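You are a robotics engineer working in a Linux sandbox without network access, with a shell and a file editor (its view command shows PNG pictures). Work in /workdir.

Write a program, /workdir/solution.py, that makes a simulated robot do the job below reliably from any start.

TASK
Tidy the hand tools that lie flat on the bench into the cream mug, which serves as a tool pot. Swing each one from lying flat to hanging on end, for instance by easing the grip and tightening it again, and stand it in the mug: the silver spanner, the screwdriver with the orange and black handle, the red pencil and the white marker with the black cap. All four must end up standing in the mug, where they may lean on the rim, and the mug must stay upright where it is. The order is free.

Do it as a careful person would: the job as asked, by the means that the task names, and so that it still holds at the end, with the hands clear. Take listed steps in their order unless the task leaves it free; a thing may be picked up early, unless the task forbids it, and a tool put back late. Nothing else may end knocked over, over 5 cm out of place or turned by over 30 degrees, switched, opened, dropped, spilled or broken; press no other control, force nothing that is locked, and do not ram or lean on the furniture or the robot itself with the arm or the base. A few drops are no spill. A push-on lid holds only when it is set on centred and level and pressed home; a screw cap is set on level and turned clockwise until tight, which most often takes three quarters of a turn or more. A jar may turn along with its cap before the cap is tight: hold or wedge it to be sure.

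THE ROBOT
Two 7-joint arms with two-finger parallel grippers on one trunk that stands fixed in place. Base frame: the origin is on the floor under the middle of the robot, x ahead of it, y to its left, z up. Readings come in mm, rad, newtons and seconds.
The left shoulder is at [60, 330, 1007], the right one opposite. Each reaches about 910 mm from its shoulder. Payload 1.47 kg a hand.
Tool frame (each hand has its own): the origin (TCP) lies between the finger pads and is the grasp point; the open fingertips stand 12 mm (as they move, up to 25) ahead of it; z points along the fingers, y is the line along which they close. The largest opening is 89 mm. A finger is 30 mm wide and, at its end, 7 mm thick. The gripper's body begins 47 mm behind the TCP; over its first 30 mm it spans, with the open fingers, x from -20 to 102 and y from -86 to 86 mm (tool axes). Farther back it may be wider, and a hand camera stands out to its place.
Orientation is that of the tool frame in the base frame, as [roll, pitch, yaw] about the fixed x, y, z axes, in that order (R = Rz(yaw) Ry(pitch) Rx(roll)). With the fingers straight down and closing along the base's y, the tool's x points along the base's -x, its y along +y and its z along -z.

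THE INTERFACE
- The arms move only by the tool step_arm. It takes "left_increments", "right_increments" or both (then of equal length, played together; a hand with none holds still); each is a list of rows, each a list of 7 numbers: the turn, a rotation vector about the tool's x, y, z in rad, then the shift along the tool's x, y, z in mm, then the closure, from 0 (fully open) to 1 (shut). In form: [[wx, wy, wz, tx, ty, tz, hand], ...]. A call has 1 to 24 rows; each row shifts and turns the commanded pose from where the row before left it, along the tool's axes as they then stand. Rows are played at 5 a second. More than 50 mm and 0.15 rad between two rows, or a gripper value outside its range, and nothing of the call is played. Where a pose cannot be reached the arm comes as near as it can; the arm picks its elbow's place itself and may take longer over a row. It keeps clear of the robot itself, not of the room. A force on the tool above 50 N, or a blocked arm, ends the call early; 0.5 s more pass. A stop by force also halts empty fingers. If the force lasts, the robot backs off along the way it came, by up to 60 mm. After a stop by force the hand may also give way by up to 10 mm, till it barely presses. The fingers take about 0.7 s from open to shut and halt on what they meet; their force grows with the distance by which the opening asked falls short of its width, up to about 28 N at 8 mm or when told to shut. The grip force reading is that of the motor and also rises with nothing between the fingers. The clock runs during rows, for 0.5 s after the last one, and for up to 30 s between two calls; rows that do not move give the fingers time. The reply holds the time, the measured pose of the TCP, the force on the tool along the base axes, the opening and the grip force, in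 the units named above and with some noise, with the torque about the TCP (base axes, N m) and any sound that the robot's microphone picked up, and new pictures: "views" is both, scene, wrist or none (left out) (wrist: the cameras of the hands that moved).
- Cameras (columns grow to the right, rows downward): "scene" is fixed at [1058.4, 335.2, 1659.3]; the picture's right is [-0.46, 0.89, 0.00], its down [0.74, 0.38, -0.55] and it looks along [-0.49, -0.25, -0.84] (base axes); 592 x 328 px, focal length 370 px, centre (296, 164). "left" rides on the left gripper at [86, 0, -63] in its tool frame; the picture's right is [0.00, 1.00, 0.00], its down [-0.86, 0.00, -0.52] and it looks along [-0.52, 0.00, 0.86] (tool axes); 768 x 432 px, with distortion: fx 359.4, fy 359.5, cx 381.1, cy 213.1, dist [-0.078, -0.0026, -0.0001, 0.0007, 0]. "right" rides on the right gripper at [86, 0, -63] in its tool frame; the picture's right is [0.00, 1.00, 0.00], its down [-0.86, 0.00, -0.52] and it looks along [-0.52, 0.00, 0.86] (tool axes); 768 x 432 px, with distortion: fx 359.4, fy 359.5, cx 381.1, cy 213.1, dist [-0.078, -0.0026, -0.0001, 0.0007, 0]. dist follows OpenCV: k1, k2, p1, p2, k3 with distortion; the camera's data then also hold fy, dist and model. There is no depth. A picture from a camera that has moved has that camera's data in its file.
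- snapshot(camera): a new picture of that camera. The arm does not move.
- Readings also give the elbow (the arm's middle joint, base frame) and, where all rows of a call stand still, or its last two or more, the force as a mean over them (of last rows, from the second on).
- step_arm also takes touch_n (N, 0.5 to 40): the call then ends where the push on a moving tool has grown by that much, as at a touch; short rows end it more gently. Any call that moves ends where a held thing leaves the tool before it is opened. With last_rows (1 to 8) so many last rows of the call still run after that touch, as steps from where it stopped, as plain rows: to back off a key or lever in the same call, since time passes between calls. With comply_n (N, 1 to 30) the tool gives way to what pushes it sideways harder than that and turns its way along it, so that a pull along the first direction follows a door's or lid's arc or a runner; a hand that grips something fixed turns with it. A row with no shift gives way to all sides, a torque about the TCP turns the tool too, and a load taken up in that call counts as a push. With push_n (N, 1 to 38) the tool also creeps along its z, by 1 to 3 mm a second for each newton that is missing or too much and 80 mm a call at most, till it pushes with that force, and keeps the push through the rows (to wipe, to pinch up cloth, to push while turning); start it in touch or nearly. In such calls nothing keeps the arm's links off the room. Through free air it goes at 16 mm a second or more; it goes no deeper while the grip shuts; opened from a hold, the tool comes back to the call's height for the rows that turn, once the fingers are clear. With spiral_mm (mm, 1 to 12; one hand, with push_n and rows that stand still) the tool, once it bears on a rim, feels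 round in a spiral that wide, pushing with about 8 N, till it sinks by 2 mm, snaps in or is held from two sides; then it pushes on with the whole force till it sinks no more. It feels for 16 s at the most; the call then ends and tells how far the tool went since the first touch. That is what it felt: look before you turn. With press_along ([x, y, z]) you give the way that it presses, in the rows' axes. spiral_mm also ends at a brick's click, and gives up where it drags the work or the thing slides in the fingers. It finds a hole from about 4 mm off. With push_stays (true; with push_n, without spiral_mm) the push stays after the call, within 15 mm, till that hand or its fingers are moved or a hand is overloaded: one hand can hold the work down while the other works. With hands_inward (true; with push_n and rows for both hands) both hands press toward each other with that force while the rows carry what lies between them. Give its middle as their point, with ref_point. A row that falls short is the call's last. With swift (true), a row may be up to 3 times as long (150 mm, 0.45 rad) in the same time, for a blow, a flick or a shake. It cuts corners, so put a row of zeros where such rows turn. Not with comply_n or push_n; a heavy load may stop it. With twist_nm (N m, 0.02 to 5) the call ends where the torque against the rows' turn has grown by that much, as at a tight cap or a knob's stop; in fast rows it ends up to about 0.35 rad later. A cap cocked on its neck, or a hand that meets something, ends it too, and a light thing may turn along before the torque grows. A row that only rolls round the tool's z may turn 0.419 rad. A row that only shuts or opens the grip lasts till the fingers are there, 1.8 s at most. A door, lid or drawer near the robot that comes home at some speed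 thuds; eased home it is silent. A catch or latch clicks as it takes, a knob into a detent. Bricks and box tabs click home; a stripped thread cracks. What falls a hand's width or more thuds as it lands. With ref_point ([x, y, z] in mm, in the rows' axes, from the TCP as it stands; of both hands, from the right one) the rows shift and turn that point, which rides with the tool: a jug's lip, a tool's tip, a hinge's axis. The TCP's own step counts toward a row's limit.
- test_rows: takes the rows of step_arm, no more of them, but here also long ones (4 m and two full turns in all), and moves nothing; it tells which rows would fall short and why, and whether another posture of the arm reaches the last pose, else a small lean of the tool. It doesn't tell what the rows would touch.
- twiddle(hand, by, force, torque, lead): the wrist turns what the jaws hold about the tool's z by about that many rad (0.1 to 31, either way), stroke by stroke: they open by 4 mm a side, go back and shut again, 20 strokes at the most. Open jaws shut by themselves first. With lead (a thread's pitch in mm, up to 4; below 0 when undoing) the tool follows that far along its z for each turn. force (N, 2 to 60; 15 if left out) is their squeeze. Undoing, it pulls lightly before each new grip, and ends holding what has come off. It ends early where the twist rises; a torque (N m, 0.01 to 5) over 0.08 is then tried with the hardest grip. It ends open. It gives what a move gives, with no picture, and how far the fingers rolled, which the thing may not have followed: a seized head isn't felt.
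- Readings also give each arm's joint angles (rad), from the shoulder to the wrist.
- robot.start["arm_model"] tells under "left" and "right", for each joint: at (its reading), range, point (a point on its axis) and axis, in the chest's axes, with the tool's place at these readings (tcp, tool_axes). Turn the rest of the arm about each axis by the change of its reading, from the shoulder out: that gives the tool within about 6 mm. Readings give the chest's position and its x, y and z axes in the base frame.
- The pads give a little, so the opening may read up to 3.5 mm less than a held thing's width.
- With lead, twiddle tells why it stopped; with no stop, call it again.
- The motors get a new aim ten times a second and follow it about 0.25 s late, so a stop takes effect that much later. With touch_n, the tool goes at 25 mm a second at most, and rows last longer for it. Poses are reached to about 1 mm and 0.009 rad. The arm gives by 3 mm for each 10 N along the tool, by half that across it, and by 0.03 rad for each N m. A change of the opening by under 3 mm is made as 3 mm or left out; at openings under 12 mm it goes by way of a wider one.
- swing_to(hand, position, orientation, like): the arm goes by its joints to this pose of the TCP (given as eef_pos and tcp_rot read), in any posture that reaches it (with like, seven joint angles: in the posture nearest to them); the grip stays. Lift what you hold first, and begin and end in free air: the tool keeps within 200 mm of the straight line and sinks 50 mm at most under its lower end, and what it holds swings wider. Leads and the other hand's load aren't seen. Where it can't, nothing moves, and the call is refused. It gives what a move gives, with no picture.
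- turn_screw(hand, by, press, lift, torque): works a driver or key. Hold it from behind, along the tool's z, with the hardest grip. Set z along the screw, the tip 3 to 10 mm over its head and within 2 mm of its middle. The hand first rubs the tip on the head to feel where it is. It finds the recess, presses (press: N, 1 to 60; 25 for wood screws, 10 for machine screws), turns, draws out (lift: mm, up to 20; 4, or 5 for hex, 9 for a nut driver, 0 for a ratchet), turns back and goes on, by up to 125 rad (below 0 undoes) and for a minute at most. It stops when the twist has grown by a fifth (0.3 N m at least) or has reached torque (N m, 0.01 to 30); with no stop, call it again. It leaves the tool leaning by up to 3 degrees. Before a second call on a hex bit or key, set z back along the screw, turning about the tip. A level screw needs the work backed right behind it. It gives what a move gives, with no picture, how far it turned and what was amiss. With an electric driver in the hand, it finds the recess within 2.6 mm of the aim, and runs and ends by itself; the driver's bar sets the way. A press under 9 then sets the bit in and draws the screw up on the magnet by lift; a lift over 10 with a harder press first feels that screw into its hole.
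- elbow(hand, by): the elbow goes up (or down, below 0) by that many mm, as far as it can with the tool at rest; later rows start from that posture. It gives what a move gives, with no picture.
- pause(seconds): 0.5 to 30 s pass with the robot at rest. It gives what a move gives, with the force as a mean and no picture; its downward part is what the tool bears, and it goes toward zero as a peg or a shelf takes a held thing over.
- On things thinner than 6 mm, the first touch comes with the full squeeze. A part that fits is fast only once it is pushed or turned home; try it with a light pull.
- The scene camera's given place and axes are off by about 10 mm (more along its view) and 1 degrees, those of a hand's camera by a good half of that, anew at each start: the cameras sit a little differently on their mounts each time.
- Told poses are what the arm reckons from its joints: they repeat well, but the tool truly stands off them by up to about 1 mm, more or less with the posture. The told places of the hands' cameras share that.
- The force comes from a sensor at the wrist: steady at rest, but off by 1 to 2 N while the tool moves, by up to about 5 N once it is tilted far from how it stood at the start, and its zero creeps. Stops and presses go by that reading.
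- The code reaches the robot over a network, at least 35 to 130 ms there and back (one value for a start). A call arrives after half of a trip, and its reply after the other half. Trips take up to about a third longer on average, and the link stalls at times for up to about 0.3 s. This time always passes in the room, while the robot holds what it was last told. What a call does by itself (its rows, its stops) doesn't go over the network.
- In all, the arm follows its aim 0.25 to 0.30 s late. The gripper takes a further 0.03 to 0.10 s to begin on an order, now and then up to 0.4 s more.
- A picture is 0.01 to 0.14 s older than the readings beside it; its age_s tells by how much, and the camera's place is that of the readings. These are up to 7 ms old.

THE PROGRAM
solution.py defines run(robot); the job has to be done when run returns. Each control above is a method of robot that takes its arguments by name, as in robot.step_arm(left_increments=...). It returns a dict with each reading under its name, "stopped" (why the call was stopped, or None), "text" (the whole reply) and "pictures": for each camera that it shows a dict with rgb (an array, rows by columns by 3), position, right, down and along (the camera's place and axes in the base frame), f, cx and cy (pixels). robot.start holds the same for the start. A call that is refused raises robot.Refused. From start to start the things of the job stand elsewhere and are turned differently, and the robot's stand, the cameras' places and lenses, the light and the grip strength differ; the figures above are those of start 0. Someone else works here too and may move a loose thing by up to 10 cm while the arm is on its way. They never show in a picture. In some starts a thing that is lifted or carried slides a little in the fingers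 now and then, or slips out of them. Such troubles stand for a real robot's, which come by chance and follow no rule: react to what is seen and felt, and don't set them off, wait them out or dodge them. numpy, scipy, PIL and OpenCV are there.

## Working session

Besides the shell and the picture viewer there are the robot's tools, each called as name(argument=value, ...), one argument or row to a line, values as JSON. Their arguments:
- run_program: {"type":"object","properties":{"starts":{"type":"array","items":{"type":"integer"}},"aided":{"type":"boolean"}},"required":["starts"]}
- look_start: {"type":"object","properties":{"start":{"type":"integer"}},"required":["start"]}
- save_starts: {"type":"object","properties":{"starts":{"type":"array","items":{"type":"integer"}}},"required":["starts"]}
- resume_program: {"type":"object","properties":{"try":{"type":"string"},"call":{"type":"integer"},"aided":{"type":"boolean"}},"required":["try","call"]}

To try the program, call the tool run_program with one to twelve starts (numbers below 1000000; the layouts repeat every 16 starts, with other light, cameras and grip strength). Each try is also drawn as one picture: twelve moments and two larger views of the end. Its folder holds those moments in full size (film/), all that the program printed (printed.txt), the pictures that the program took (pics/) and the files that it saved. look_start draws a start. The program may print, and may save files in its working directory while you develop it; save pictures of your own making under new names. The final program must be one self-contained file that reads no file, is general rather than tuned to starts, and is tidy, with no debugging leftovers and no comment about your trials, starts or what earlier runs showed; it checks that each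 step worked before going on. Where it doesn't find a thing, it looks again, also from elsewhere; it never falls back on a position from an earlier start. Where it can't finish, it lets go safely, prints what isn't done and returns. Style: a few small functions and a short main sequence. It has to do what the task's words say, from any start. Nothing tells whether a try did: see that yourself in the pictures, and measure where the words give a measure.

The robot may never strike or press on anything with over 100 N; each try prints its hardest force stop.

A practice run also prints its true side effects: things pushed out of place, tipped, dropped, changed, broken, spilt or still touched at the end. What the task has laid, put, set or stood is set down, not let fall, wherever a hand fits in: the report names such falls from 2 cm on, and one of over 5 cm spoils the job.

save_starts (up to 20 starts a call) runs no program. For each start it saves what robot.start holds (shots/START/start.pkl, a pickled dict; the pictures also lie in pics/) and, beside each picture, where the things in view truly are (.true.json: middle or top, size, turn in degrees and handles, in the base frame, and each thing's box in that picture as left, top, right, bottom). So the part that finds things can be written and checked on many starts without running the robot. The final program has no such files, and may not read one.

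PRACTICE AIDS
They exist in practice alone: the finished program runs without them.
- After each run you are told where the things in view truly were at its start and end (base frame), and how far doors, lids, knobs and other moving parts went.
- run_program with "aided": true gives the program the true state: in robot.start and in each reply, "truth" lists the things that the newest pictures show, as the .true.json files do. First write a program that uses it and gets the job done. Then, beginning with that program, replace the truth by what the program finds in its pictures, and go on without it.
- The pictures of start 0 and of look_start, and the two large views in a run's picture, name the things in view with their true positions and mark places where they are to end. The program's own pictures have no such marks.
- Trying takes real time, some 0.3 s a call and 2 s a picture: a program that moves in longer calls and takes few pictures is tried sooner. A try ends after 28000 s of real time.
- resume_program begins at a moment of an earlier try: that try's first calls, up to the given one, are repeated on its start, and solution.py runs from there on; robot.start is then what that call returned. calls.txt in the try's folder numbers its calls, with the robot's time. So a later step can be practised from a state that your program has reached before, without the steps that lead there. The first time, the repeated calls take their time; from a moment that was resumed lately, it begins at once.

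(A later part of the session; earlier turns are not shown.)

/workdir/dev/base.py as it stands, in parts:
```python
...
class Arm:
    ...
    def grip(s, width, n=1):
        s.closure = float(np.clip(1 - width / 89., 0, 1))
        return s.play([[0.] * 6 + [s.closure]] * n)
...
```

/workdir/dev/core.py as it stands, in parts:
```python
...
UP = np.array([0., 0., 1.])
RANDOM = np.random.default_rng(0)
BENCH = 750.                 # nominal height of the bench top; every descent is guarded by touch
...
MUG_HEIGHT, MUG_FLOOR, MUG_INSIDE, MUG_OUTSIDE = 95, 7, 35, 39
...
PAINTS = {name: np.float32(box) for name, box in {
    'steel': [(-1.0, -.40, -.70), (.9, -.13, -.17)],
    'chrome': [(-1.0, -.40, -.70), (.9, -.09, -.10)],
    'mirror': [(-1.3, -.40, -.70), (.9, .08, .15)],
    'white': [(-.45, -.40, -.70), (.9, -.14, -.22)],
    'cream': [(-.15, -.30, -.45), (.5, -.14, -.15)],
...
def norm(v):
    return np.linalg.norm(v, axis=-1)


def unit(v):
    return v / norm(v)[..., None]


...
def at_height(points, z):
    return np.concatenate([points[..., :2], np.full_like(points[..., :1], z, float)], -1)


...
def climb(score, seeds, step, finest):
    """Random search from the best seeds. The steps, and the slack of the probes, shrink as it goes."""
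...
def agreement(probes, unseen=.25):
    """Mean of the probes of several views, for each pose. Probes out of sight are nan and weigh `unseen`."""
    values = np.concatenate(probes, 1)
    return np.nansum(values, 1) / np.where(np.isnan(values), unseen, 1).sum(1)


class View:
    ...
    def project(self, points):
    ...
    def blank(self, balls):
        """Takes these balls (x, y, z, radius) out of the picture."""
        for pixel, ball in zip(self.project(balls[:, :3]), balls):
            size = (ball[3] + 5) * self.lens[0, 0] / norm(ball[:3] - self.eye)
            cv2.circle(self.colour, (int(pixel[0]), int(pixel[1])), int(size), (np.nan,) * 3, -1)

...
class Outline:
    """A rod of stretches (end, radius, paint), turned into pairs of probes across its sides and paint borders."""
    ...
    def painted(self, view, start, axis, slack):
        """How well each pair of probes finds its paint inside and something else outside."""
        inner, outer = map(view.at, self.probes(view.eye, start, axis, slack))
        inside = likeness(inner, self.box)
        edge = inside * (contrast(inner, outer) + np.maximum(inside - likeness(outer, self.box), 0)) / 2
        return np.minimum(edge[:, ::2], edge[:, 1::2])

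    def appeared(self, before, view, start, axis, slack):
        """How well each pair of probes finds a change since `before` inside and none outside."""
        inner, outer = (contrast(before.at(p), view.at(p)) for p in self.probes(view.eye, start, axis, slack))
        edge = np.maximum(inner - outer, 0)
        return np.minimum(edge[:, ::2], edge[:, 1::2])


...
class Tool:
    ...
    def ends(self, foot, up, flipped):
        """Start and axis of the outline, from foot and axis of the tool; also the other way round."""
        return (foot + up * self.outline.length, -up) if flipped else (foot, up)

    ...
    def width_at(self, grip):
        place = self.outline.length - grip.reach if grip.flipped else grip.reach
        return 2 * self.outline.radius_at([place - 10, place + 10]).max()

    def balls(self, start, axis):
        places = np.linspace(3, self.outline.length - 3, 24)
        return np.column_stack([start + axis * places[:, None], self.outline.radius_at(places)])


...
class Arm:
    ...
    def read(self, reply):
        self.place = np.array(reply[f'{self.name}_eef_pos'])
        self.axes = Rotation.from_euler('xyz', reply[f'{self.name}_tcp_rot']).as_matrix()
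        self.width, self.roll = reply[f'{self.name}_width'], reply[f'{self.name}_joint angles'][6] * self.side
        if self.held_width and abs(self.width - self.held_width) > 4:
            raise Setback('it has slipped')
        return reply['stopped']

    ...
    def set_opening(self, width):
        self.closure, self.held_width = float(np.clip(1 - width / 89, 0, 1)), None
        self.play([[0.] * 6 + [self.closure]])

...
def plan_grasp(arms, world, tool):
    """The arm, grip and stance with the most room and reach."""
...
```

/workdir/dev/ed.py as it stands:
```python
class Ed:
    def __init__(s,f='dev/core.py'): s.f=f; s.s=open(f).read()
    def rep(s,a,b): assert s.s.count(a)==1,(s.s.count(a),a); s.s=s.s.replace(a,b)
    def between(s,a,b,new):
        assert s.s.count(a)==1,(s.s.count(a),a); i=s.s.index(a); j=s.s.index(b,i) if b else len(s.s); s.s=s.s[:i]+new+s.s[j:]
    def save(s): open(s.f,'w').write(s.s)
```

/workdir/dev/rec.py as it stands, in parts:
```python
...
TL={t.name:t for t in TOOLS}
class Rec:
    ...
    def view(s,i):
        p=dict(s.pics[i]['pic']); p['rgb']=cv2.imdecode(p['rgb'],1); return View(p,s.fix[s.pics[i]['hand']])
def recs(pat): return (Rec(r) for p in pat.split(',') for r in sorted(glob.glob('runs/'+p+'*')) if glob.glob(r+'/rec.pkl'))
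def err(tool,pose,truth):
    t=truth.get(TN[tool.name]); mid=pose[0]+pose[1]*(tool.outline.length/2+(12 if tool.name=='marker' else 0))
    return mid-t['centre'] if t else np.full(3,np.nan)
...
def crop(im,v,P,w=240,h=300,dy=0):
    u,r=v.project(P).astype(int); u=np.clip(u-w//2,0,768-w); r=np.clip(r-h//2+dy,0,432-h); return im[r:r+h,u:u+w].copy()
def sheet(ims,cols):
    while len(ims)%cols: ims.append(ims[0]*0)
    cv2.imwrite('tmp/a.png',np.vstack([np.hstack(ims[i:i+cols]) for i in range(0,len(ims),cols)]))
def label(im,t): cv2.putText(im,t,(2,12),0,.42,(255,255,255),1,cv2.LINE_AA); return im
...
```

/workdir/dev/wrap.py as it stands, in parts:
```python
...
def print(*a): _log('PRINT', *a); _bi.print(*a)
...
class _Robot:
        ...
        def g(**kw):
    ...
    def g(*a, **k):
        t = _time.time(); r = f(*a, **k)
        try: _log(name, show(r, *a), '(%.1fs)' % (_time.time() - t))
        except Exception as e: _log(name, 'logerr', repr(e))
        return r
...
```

View /workdir/runs/018_start55/film.png

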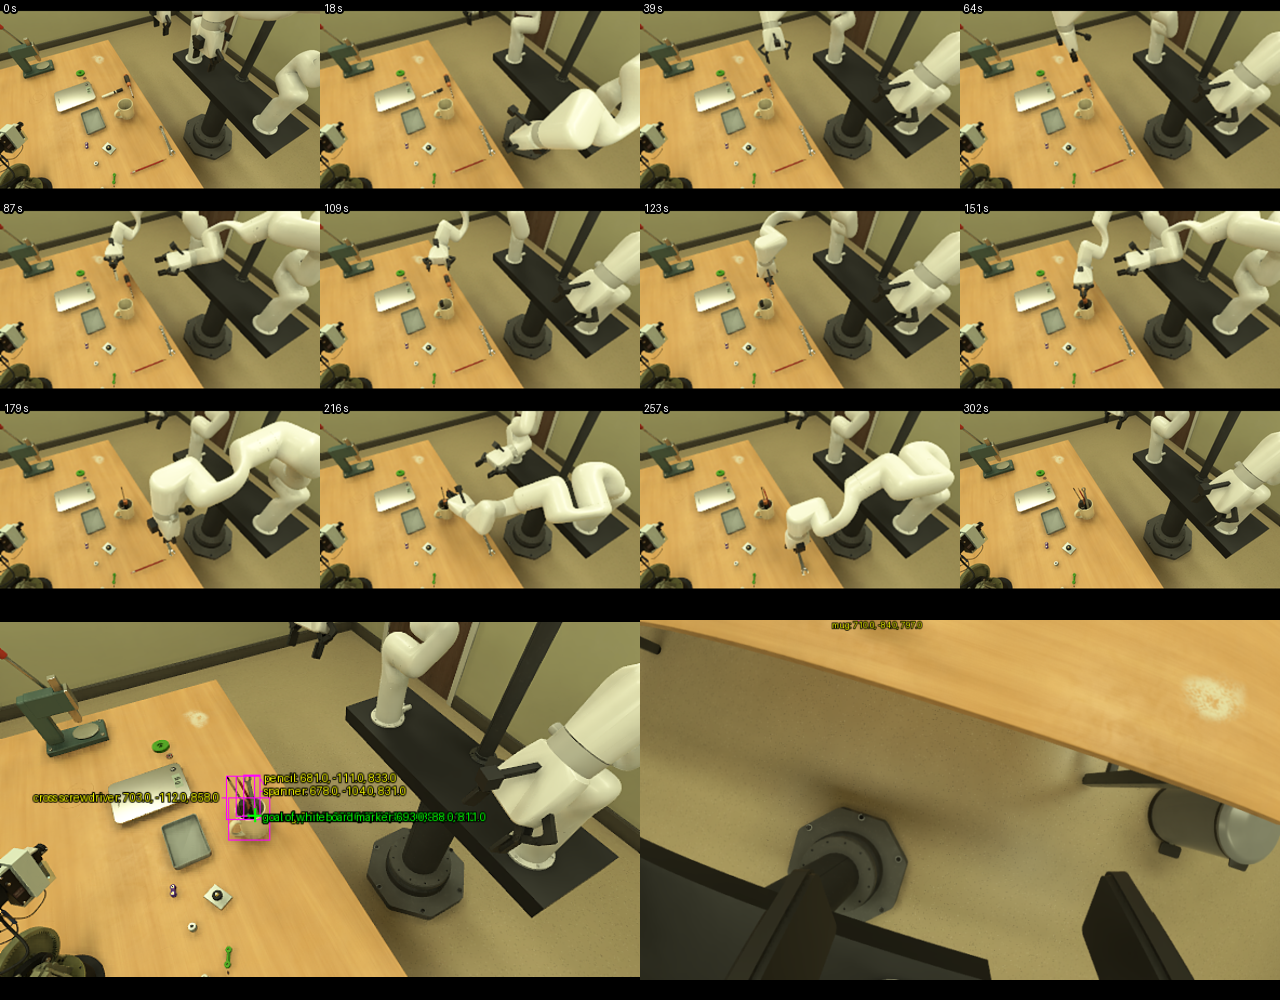

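```bash
cd /workdir; cp dev/core.py dev/core_v4.py; python3 - <<'E'
import sys; sys.path.insert(0,'dev')
from ed import Ed
e=Ed()
e.rep('''def plan_grasp(arms, world, tool):
    """The arm, grip and stance with the most room and reach."""''','''def plan_grasp(arms, world, tool, begun=None, loyalty=0):
    """The arm, grip and stance with the most room and reach. An (arm, grip) once begun is favoured by `loyalty`."""''')
e.rep('''        cost = (grip.cost + 25 * world.failed.count((tool, arm.name, grip))
''','''        cost = (grip.cost + 25 * world.failed.count((tool, arm.name, grip)) - loyalty * ((arm, grip) == begun)
''')
e.rep('''    for _ in range(4):
        arm.set_opening(tool.width_at(grip) + 14)''','''    for loyalty in (10, 40, 80, 120, 160):
        arm.set_opening(tool.width_at(grip) + 14)''')
e.rep('''        plan = plan_grasp(arms, world, tool)
        if plan[0]''','''        plan = plan_grasp(arms, world, tool, (arm, grip), loyalty)
        if plan[0]''')
e.save()
E
cat dev/rec.py; cat dev/t12.py; cat dev/pics.py
```

```text
import sys; sys.path.insert(0,'dev')
from core import *
import pickle, glob, time
np.set_printoptions(suppress=True,linewidth=220,precision=1)
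TN = {'spanner': 'spanner', 'pencil': 'pencil', 'screwdriver': 'cross screwdriver', 'marker': 'whiteboard marker'}
TL={t.name:t for t in TOOLS}
class Rec:
    def __init__(s,run):
        d=pickle.load(open(run+'/rec.pkl','rb')); s.pics,s.calls=d['pics'],d['calls']; s.name=run.split('/')[-1]
        s.fix={s.pics[c['ids'][0]]['hand']:c['fix'] for c in s.calls if c['kind']=='fix'}
    def view(s,i):
        p=dict(s.pics[i]['pic']); p['rgb']=cv2.imdecode(p['rgb'],1); return View(p,s.fix[s.pics[i]['hand']])
def recs(pat): return (Rec(r) for p in pat.split(',') for r in sorted(glob.glob('runs/'+p+'*')) if glob.glob(r+'/rec.pkl'))
def err(tool,pose,truth):
    t=truth.get(TN[tool.name]); mid=pose[0]+pose[1]*(tool.outline.length/2+(12 if tool.name=='marker' else 0))
    return mid-t['centre'] if t else np.full(3,np.nan)
def line(im,v,tool,pose,col=(255,0,0)):
    for p in v.project(tool.balls(*pose)[::2,:3]): cv2.circle(im,(int(p[0]),int(p[1])),1,col,-1)
def crop(im,v,P,w=240,h=300,dy=0):
    u,r=v.project(P).astype(int); u=np.clip(u-w//2,0,768-w); r=np.clip(r-h//2+dy,0,432-h); return im[r:r+h,u:u+w].copy()
def sheet(ims,cols):
    while len(ims)%cols: ims.append(ims[0]*0)
    cv2.imwrite('tmp/a.png',np.vstack([np.hstack(ims[i:i+cols]) for i in range(0,len(ims),cols)]))
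def label(im,t): cv2.putText(im,t,(2,12),0,.42,(255,255,255),1,cv2.LINE_AA); return im
if __name__=='__main__':
    kind,pat=sys.argv[1:3]; tools=sys.argv[3].split(',') if len(sys.argv)>3 else list(TN); ims=[]
    for R in recs(pat):
        for c in R.calls:
            if c['kind']==kind and c['tool'] in tools:
                for i in (c['ids'][1:] if kind=='held' else c['ids']):
                    v=R.view(i); im=v.picture['rgb'][...,::-1].copy(); pose=c['r'][0]; line(im,v,TL[c['tool']],pose)
                    ims.append(label(crop(im,v,pose[0]+pose[1]*90),'%s #%d %s %.2f'%(R.name[4:],i,c['tool'][:3],c['r'][1])))
    sheet(ims,9 if kind=='standing' else 8)
# standing scores: present vs absent
from rec import *
import pickle
out=[]
for R in recs(sys.argv[1]):
    groups={}
    for c in R.calls:
        if c['kind']=='standing': groups.setdefault(tuple(c['ids']),[]).append(c)
    for ids,cs in list(groups.items())[:5]:
        vs=[R.view(i) for i in ids]; mug=cs[0]['mug']; got={c['tool']:c for c in cs}
        for t in TOOLS:
            z=cs[0]['truth'][TN[t.name]]['centre'][2]
            if t.name in got: pose,m=got[t.name]['r']
            else: pose,m=find_standing(t,False,vs,mug)
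            out.append((t.name,z>800,m,R.name,ids))
            if t.name in got and m>.25:
                for v in vs: v.blank(t.balls(*pose))
pickle.dump(out,open('tmp/t12_%s.pkl'%sys.argv[1],'wb'))
for t in TL:
    for p in (True,False):
        v=np.sort([o[2] for o in out if o[0]==t and o[1]==p])
        if len(v): print(t,p,len(v),(v[:10] if p else v[::-1][:10]).round(2).tolist(),np.median(v).round(2))
from rec import *
ims=[]
for a in sys.argv[1:]:
    run,ids=a.split(':'); R=Rec('runs/'+run)
    for i in ids.split(','): ims.append(label(R.view(int(i)).picture['rgb'][...,::-1].copy(),'%s #%s'%(run,i)))
sheet(ims,2 if len(ims)<5 else 3)
```

```bash
cd /workdir; cat > dev/t16.py <<'E'
# spanner standing crops, enlarged, with the found pose and the true middle
from rec import *
ims=[]
for R in recs(sys.argv[1]):
    c=[c for c in R.calls if c['kind']=='standing' and c['tool']=='spanner']
    if not c: continue
    c=c[0]; e=err(TL['spanner'],c['r'][0],c['truth'])
    print(R.name,round(c['r'][1],2),e,c['flipped'],np.array(c['truth']['spanner']['centre'])-c['mug'])
    if norm(e)>14 or c['r'][1]<.29:
        for i in c['ids']:
            v=R.view(i); im=v.picture['rgb'][...,::-1].copy()
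            p=v.project(np.array(c['truth']['spanner']['centre'])); cv2.circle(im,(int(p[0]),int(p[1])),2,(0,255,0),-1)
            for p in v.project(TL['spanner'].balls(*c['r'][0])[::4,:3]): cv2.circle(im,(int(p[0]),int(p[1])),1,(255,0,0),-1)
            ims.append(label(cv2.resize(crop(im,v,c['mug']+UP*125,200,220),None,fx=1.5,fy=1.5,interpolation=cv2.INTER_CUBIC),'%s #%d %.2f'%(R.name,i,c['r'][1])))
sheet(ims[:24],6)
E
python3 dev/t16.py 015,017,018
```

```text
015_start25 0.41 [-0.  -8.6  1.7] True [-3.8 33.2 93. ]
015_start26 0.39 [8.1 3.7 0.8] False [-10.1  32.1  93. ]
015_start27 0.46 [0.3 2.2 1.4] False [-11.4  31.5  92. ]
015_start28 0.36 [ 1.7 -2.7 -2.9] False [-10.3  32.6  96. ]
015_start29 0.37 [4.6 2.7 1.5] False [-11.2  32.4  93. ]
015_start30 0.4 [-1.9  2.5  1.2] False [-5.2 30.6 93. ]
015_start31 0.36 [-2.  -0.9  0.4] False [-8.1 33.7 93. ]
015_start32 0.38 [7.3 4.4 0.1] False [-9.5 31.1 94. ]
015_start33 0.36 [7.2 3.9 0.6] False [-8.6 31.7 93. ]
015_start34 0.37 [ 0.9 -1.2  0.1] False [-8.9 32.2 93. ]
015_start35 0.44 [-1.4  0.6  0.8] False [-7.2 32.1 93. ]
015_start36 0.36 [ 2.7 -0.2  0.8] False [-8.3 31.  93. ]
017_start36 0.4 [2.  3.9 1.1] False [-10.   30.5  93. ]
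017_start37 0.49 [-0.3  4.1  0.8] False [-12.3  29.1  94. ]
017_start38 0.35 [-3.4 -7.3 -0.5] False [-9.7 34.2 92. ]
017_start39 0.35 [  9.5 -11.    1. ] True [-9.5 32.5 94. ]
017_start40 0.38 [-5.6 -0.7  0.7] False [-7.6 30.2 93. ]
017_start41 0.32 [-26.9  23.4  14. ] True [21.2 -4.2 81. ]
017_start42 0.23 [-12.5  -5.1   1.7] False [-6.2 29.  89. ]
017_start43 0.36 [-7.1 -3.6  0.6] False [-5.1 32.2 93. ]
017_start44 0.46 [-1.3  2.3  1. ] False [-9.9 30.7 93. ]
017_start45 0.36 [-5.2 -3.1 -0. ] False [-10.3  32.3  94. ]
017_start46 0.34 [7.8 3.9 0.9] False [-1.8 31.  93. ]
017_start47 0.48 [-0.   2.5  1.3] False [-8.3 31.  93. ]
018_start48 0.38 [-2.   2.1  0.9] False [-9.8 30.4 92. ]
018_start49 0.33 [-2.7  1.   0.9] False [-10.1  32.4  93. ]
018_start50 0.37 [-2.7  0.6  1.6] False [-11.9  30.9  93. ]
018_start51 0.41 [-0.7  2.9  1. ] False [-8.7 31.3 92. ]
018_start52 0.4 [1.5 1.1 0.3] False [-10.   31.3  93. ]
018_start53 0.29 [-1.8 -2.3  0.2] False [-6.8 30.9 90. ]
018_start54 0.36 [-2.6  2.4  0.9] False [-10.3  31.   93. ]
018_start55 0.32 [-1.8 37.6 13.9] False [-14.3 -19.   81. ]
018_start56 0.35 [-3.1  2.   1.6] False [-8.9 30.5 92. ]
018_start57 0.19 [-23.9  30.3  12.9] True [26.  -1.4 82. ]
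018_start58 0.35 [-4.8 -4.5 -0.4] False [-10.4  29.9  93. ]
018_start59 0.35 [-1.2 -1.1  1.2] False [-8.  34.9 93. ]
```

View /workdir/tmp/a.png

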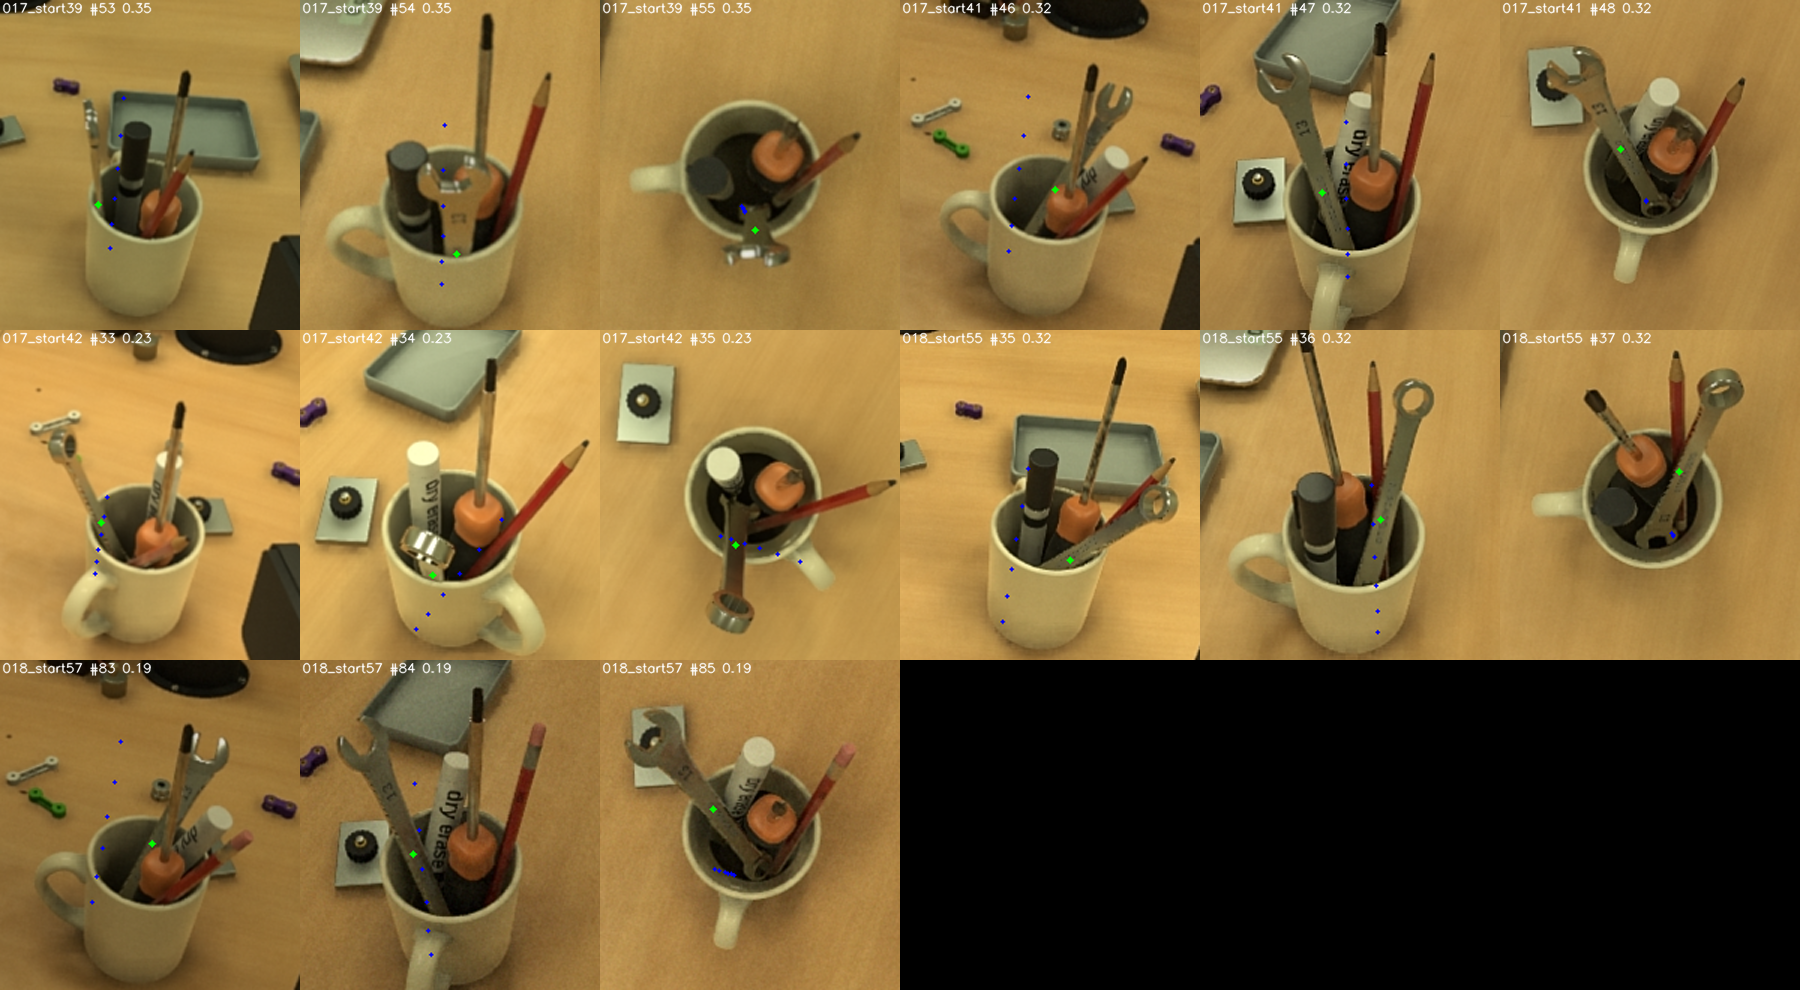

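```bash
cd /workdir; cat > dev/t17.py <<'E'
# spanner standing variants: present vs absent
from rec import *
import core, pickle
from multiprocessing import Pool
SP=TL['spanner']
PAINTS['dull']=np.float32([(-1.3,-.40,-.70),(.9,-.04,.0)])
def face(p,k=1):
    r=lambda v:3.2+(v-3.2)*k
    return Outline(8,(4,r(12),None),(10,r(13.5),p),(22,r(13.5),p),(30,r(9),None),(45,r(7.5),p),(156,r(6),p),(163,r(9),p),(170,r(10.2),p),(176,r(7),p))
def fs(outlines,flipped,views,mug):
    rim=BENCH+MUG_HEIGHT; tool=SP
    def pose(x):
        foot = mug + at_height(x[..., :2], MUG_FLOOR)
        return tool.ends(foot, unit(mug + at_height(x[..., 2:], MUG_HEIGHT) - foot), flipped)
    def score(x, slack):
        start, axis = pose(x); tot=[]
        for view in views:
            a=[]
            for outline in outlines:
                points = start[:, None] + axis[:, None] * outline.place[::2]
                crossing = points + (view.eye - points) * (rim - points[..., 2:]) / (view.eye[2] - points[..., 2:])
                beyond, sunk = norm((crossing - mug)[..., :2]) - MUG_INSIDE, rim - points[..., 2]
                hidden = (beyond > -3) & ((beyond < 6) | (sunk > 0)) | (sunk > 35)
                a.append(agreement([np.where(hidden, np.nan, outline.painted(view, start, axis, slack))]))
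            tot.append(np.max(a,0))
        tot=np.array(tot)
        t=tot.mean(0) if not GEO else np.sqrt(tot+.02).mean(0)**2
        return t * (norm(x.reshape(-1, 2, 2)).max(1) < MUG_INSIDE + 5 - outline.thickness / 2)
    seeds = RANDOM.uniform(-MUG_INSIDE, MUG_INSIDE, (12000, 2, 2))
    best, match = climb(score, seeds[norm(seeds).max(1) < MUG_INSIDE].reshape(-1, 4), np.array([5, 5, 3, 3]), SL)
    return pose(best), match
V={'up':([SP.upright],0,3.5),'up+face':([SP.upright,face('mirror')],0,3.5),'up+face geo':([SP.upright,face('mirror')],1,3.5),
   'up+dull':([SP.upright,face('dull')],0,3.5),'up+dull geo':([SP.upright,face('dull')],1,3.5),'half':([face('mirror',.5)],0,3.5),'half geo':([face('mirror',.5)],1,3.5),'half geo5':([face('mirror',.5)],1,5)}
def job(run):
    global GEO,SL
    R=Rec(run); out=[]; groups={}
    for c in R.calls:
        if c['kind']=='standing': groups.setdefault(tuple(c['ids']),[]).append(c)
    gs=[(ids,cs,cs[0]['truth']['spanner']['centre'][2]>800) for ids,cs in groups.items()]
    for ids,cs,p in [g for g in gs if not g[2]][-1:]+[g for g in gs if g[2]][:1]:
        vs=[R.view(i) for i in ids]; mug=cs[0]['mug']; fl=False
        for c in cs:
            if c['tool']=='spanner': fl=c['flipped']
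            elif c['r'][1]>TL[c['tool']].sure:
                for v in vs: v.blank(TL[c['tool']].balls(*c['r'][0]))
        for k,(o,GEO,SL) in V.items():
            pose,m=fs(o,fl,vs,mug); out.append((k,p,m,norm(err(SP,pose,cs[0]['truth'])),R.name))
    return out
if __name__=='__main__':
    runs=[r for p in sys.argv[1].split(',') for r in sorted(glob.glob('runs/'+p+'*'))]
    out=sum(Pool(2).map(job,runs),[])
    for k in V:
        P=sorted(o[2:] for o in out if o[0]==k and o[1]); A=sorted((o[2] for o in out if o[0]==k and not o[1]),reverse=True)
        print(k,'present',[(round(p[0],2),int(p[1])) for p in P[:7]],'med %.2f'%np.median([p[0] for p in P]),'bad',sum(p[1]>14 for p in P),'| absent',np.round(A[:6],2).tolist(),'med %.2f'%np.median(A))
E
OMP_NUM_THREADS=1 timeout 570 python3 dev/t17.py 015,017,018
```

```text
up present [(np.float64(0.16), 23), (np.float64(0.17), 38), (np.float64(0.18), 9), (np.float64(0.19), 28), (np.float64(0.23), 2), (np.float64(0.26), 14), (np.float64(0.26), 2)] med 0.29 bad 4 | absent [0.26, 0.26, 0.23, 0.22, 0.22, 0.21] med 0.19
up+face present [(np.float64(0.18), 39), (np.float64(0.18), 11), (np.float64(0.19), 27), (np.float64(0.24), 3), (np.float64(0.26), 2), (np.float64(0.27), 7), (np.float64(0.27), 10)] med 0.29 bad 2 | absent [0.27, 0.26, 0.23, 0.23, 0.22, 0.22] med 0.20
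up+face geo present [(np.float64(0.18), 38), (np.float64(0.19), 7), (np.float64(0.19), 5), (np.float64(0.21), 3), (np.float64(0.22), 6), (np.float64(0.22), 3), (np.float64(0.23), 5)] med 0.25 bad 3 | absent [0.26, 0.25, 0.22, 0.22, 0.22, 0.22] med 0.19
up+dull present [(np.float64(0.19), 7), (np.float64(0.19), 7), (np.float64(0.19), 34), (np.float64(0.24), 3), (np.float64(0.25), 6), (np.float64(0.26), 4), (np.float64(0.27), 5)] med 0.29 bad 1 | absent [0.26, 0.26, 0.24, 0.23, 0.22, 0.22] med 0.20
up+dull geo present [(np.float64(0.19), 7), (np.float64(0.2), 5), (np.float64(0.2), 8), (np.float64(0.21), 7), (np.float64(0.22), 2), (np.float64(0.23), 7), (np.float64(0.23), 5)] med 0.25 bad 4 | absent [0.26, 0.24, 0.24, 0.23, 0.21, 0.21] med 0.19
half present [(np.float64(0.15), 11), (np.float64(0.18), 5), (np.float64(0.18), 5), (np.float64(0.19), 6), (np.float64(0.19), 9), (np.float64(0.19), 17), (np.float64(0.2), 1)] med 0.21 bad 8 | absent [0.27, 0.24, 0.22, 0.17, 0.17, 0.17] med 0.14
half geo present [(np.float64(0.16), 4), (np.float64(0.17), 7), (np.float64(0.17), 4), (np.float64(0.17), 11), (np.float64(0.17), 1), (np.float64(0.17), 1), (np.float64(0.18), 2)] med 0.19 bad 3 | absent [0.21, 0.19, 0.18, 0.17, 0.17, 0.16] med 0.15
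half geo5 present [(np.float64(0.17), 24), (np.float64(0.17), 1), (np.float64(0.17), 14), (np.float64(0.18), 4), (np.float64(0.18), 3), (np.float64(0.18), 19), (np.float64(0.18), 4)] med 0.20 bad 9 | absent [0.24, 0.2, 0.19, 0.19, 0.19, 0.18] med 0.17
```

```bash
cd /workdir; cat > dev/t18.py <<'E'
# spanner standing with change since the watcher's first picture
from rec import *
from multiprocessing import Pool
SP=TL['spanner']
def fs(flipped,views,mug,before,W):
    rim=BENCH+MUG_HEIGHT; tool=SP; outline=SP.upright
    def pose(x):
        foot = mug + at_height(x[..., :2], MUG_FLOOR)
        return tool.ends(foot, unit(mug + at_height(x[..., 2:], MUG_HEIGHT) - foot), flipped)
    def score(x, slack):
        start, axis = pose(x); pr=[]
        points = start[:, None] + axis[:, None] * outline.place[::2]
        for view in views:
            crossing = points + (view.eye - points) * (rim - points[..., 2:]) / (view.eye[2] - points[..., 2:])
            beyond, sunk = norm((crossing - mug)[..., :2]) - MUG_INSIDE, rim - points[..., 2]
            hidden = (beyond > -3) & ((beyond < 6) | (sunk > 0)) | (sunk > 35)
            pr.append(np.where(hidden, np.nan, outline.painted(view, start, axis, slack)))
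            if view is views[0]: pr+=[np.where(hidden, np.nan, outline.appeared(before,view, start, axis, slack))]*W
        return agreement(pr) * (norm(x.reshape(-1, 2, 2)).max(1) < MUG_INSIDE + 5 - outline.thickness / 2)
    seeds = RANDOM.uniform(-MUG_INSIDE, MUG_INSIDE, (12000, 2, 2))
    best, match = climb(score, seeds[norm(seeds).max(1) < MUG_INSIDE].reshape(-1, 4), np.array([5, 5, 3, 3]), 3.5)
    return pose(best), match
V=(0,1,3)
def job(run):
    R=Rec(run); out=[]; groups={}; bef={}
    for c in R.calls:
        if c['kind']=='held': b=c['ids'][0]
        if c['kind']=='standing': groups.setdefault(tuple(c['ids']),[]).append(c); bef[tuple(c['ids'])]=b
    gs=[(ids,cs,cs[0]['truth']['spanner']['centre'][2]>800) for ids,cs in groups.items()]
    for ids,cs,p in [g for g in gs if not g[2]][-1:]+[g for g in gs if g[2]][:1]:
        vs=[R.view(i) for i in ids]; mug=cs[0]['mug']; fl=False
        for c in cs:
            if c['tool']=='spanner': fl=c['flipped']
            elif c['r'][1]>TL[c['tool']].sure:
                for v in vs: v.blank(TL[c['tool']].balls(*c['r'][0]))
        for k in V:
            pose,m=fs(fl,vs,mug,R.view(bef[ids]),k); out.append((k,p,float(m),norm(err(SP,pose,cs[0]['truth'])),R.name))
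    return out
if __name__=='__main__':
    runs=[r for p in sys.argv[1].split(',') for r in sorted(glob.glob('runs/'+p+'*'))]
    out=sum(Pool(2).map(job,runs),[])
    for k in V:
        P=sorted(o[2:] for o in out if o[0]==k and o[1]); A=sorted((o[2] for o in out if o[0]==k and not o[1]),reverse=True)
        print(k,'present',[(round(p[0],2),int(p[1])) for p in P[:7]],'med %.2f'%np.median([p[0] for p in P]),'bad',sum(p[1]>14 for p in P),'| absent',np.round(A[:6],2).tolist(),'med %.2f'%np.median(A))
E
OMP_NUM_THREADS=1 timeout 570 python3 dev/t18.py 015,017,018
```

```text
0 present [(0.17, 10), (0.2, 4), (0.22, 11), (0.3, 2), (0.32, 2), (0.33, 5), (0.34, 7)] med 0.35 bad 2 | absent [0.3, 0.3, 0.28, 0.26, 0.26, 0.26] med 0.23
1 present [(0.19, 23), (0.23, 12), (0.23, 41), (0.25, 39), (0.3, 1), (0.32, 4), (0.32, 3)] med 0.37 bad 4 | absent [0.3, 0.24, 0.23, 0.21, 0.2, 0.2] med 0.17
3 present [(0.15, 3), (0.17, 15), (0.23, 3), (0.29, 7), (0.3, 1), (0.33, 3), (0.33, 5)] med 0.38 bad 2 | absent [0.17, 0.15, 0.15, 0.15, 0.15, 0.15] med 0.12
```

```bash
cd /workdir; cat dev/core.py dev/wrap.py > solution.py; awk 'length>120' dev/core.py; python3 -c "import ast;ast.parse(open('solution.py').read())"
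```

```text
(no output)
```

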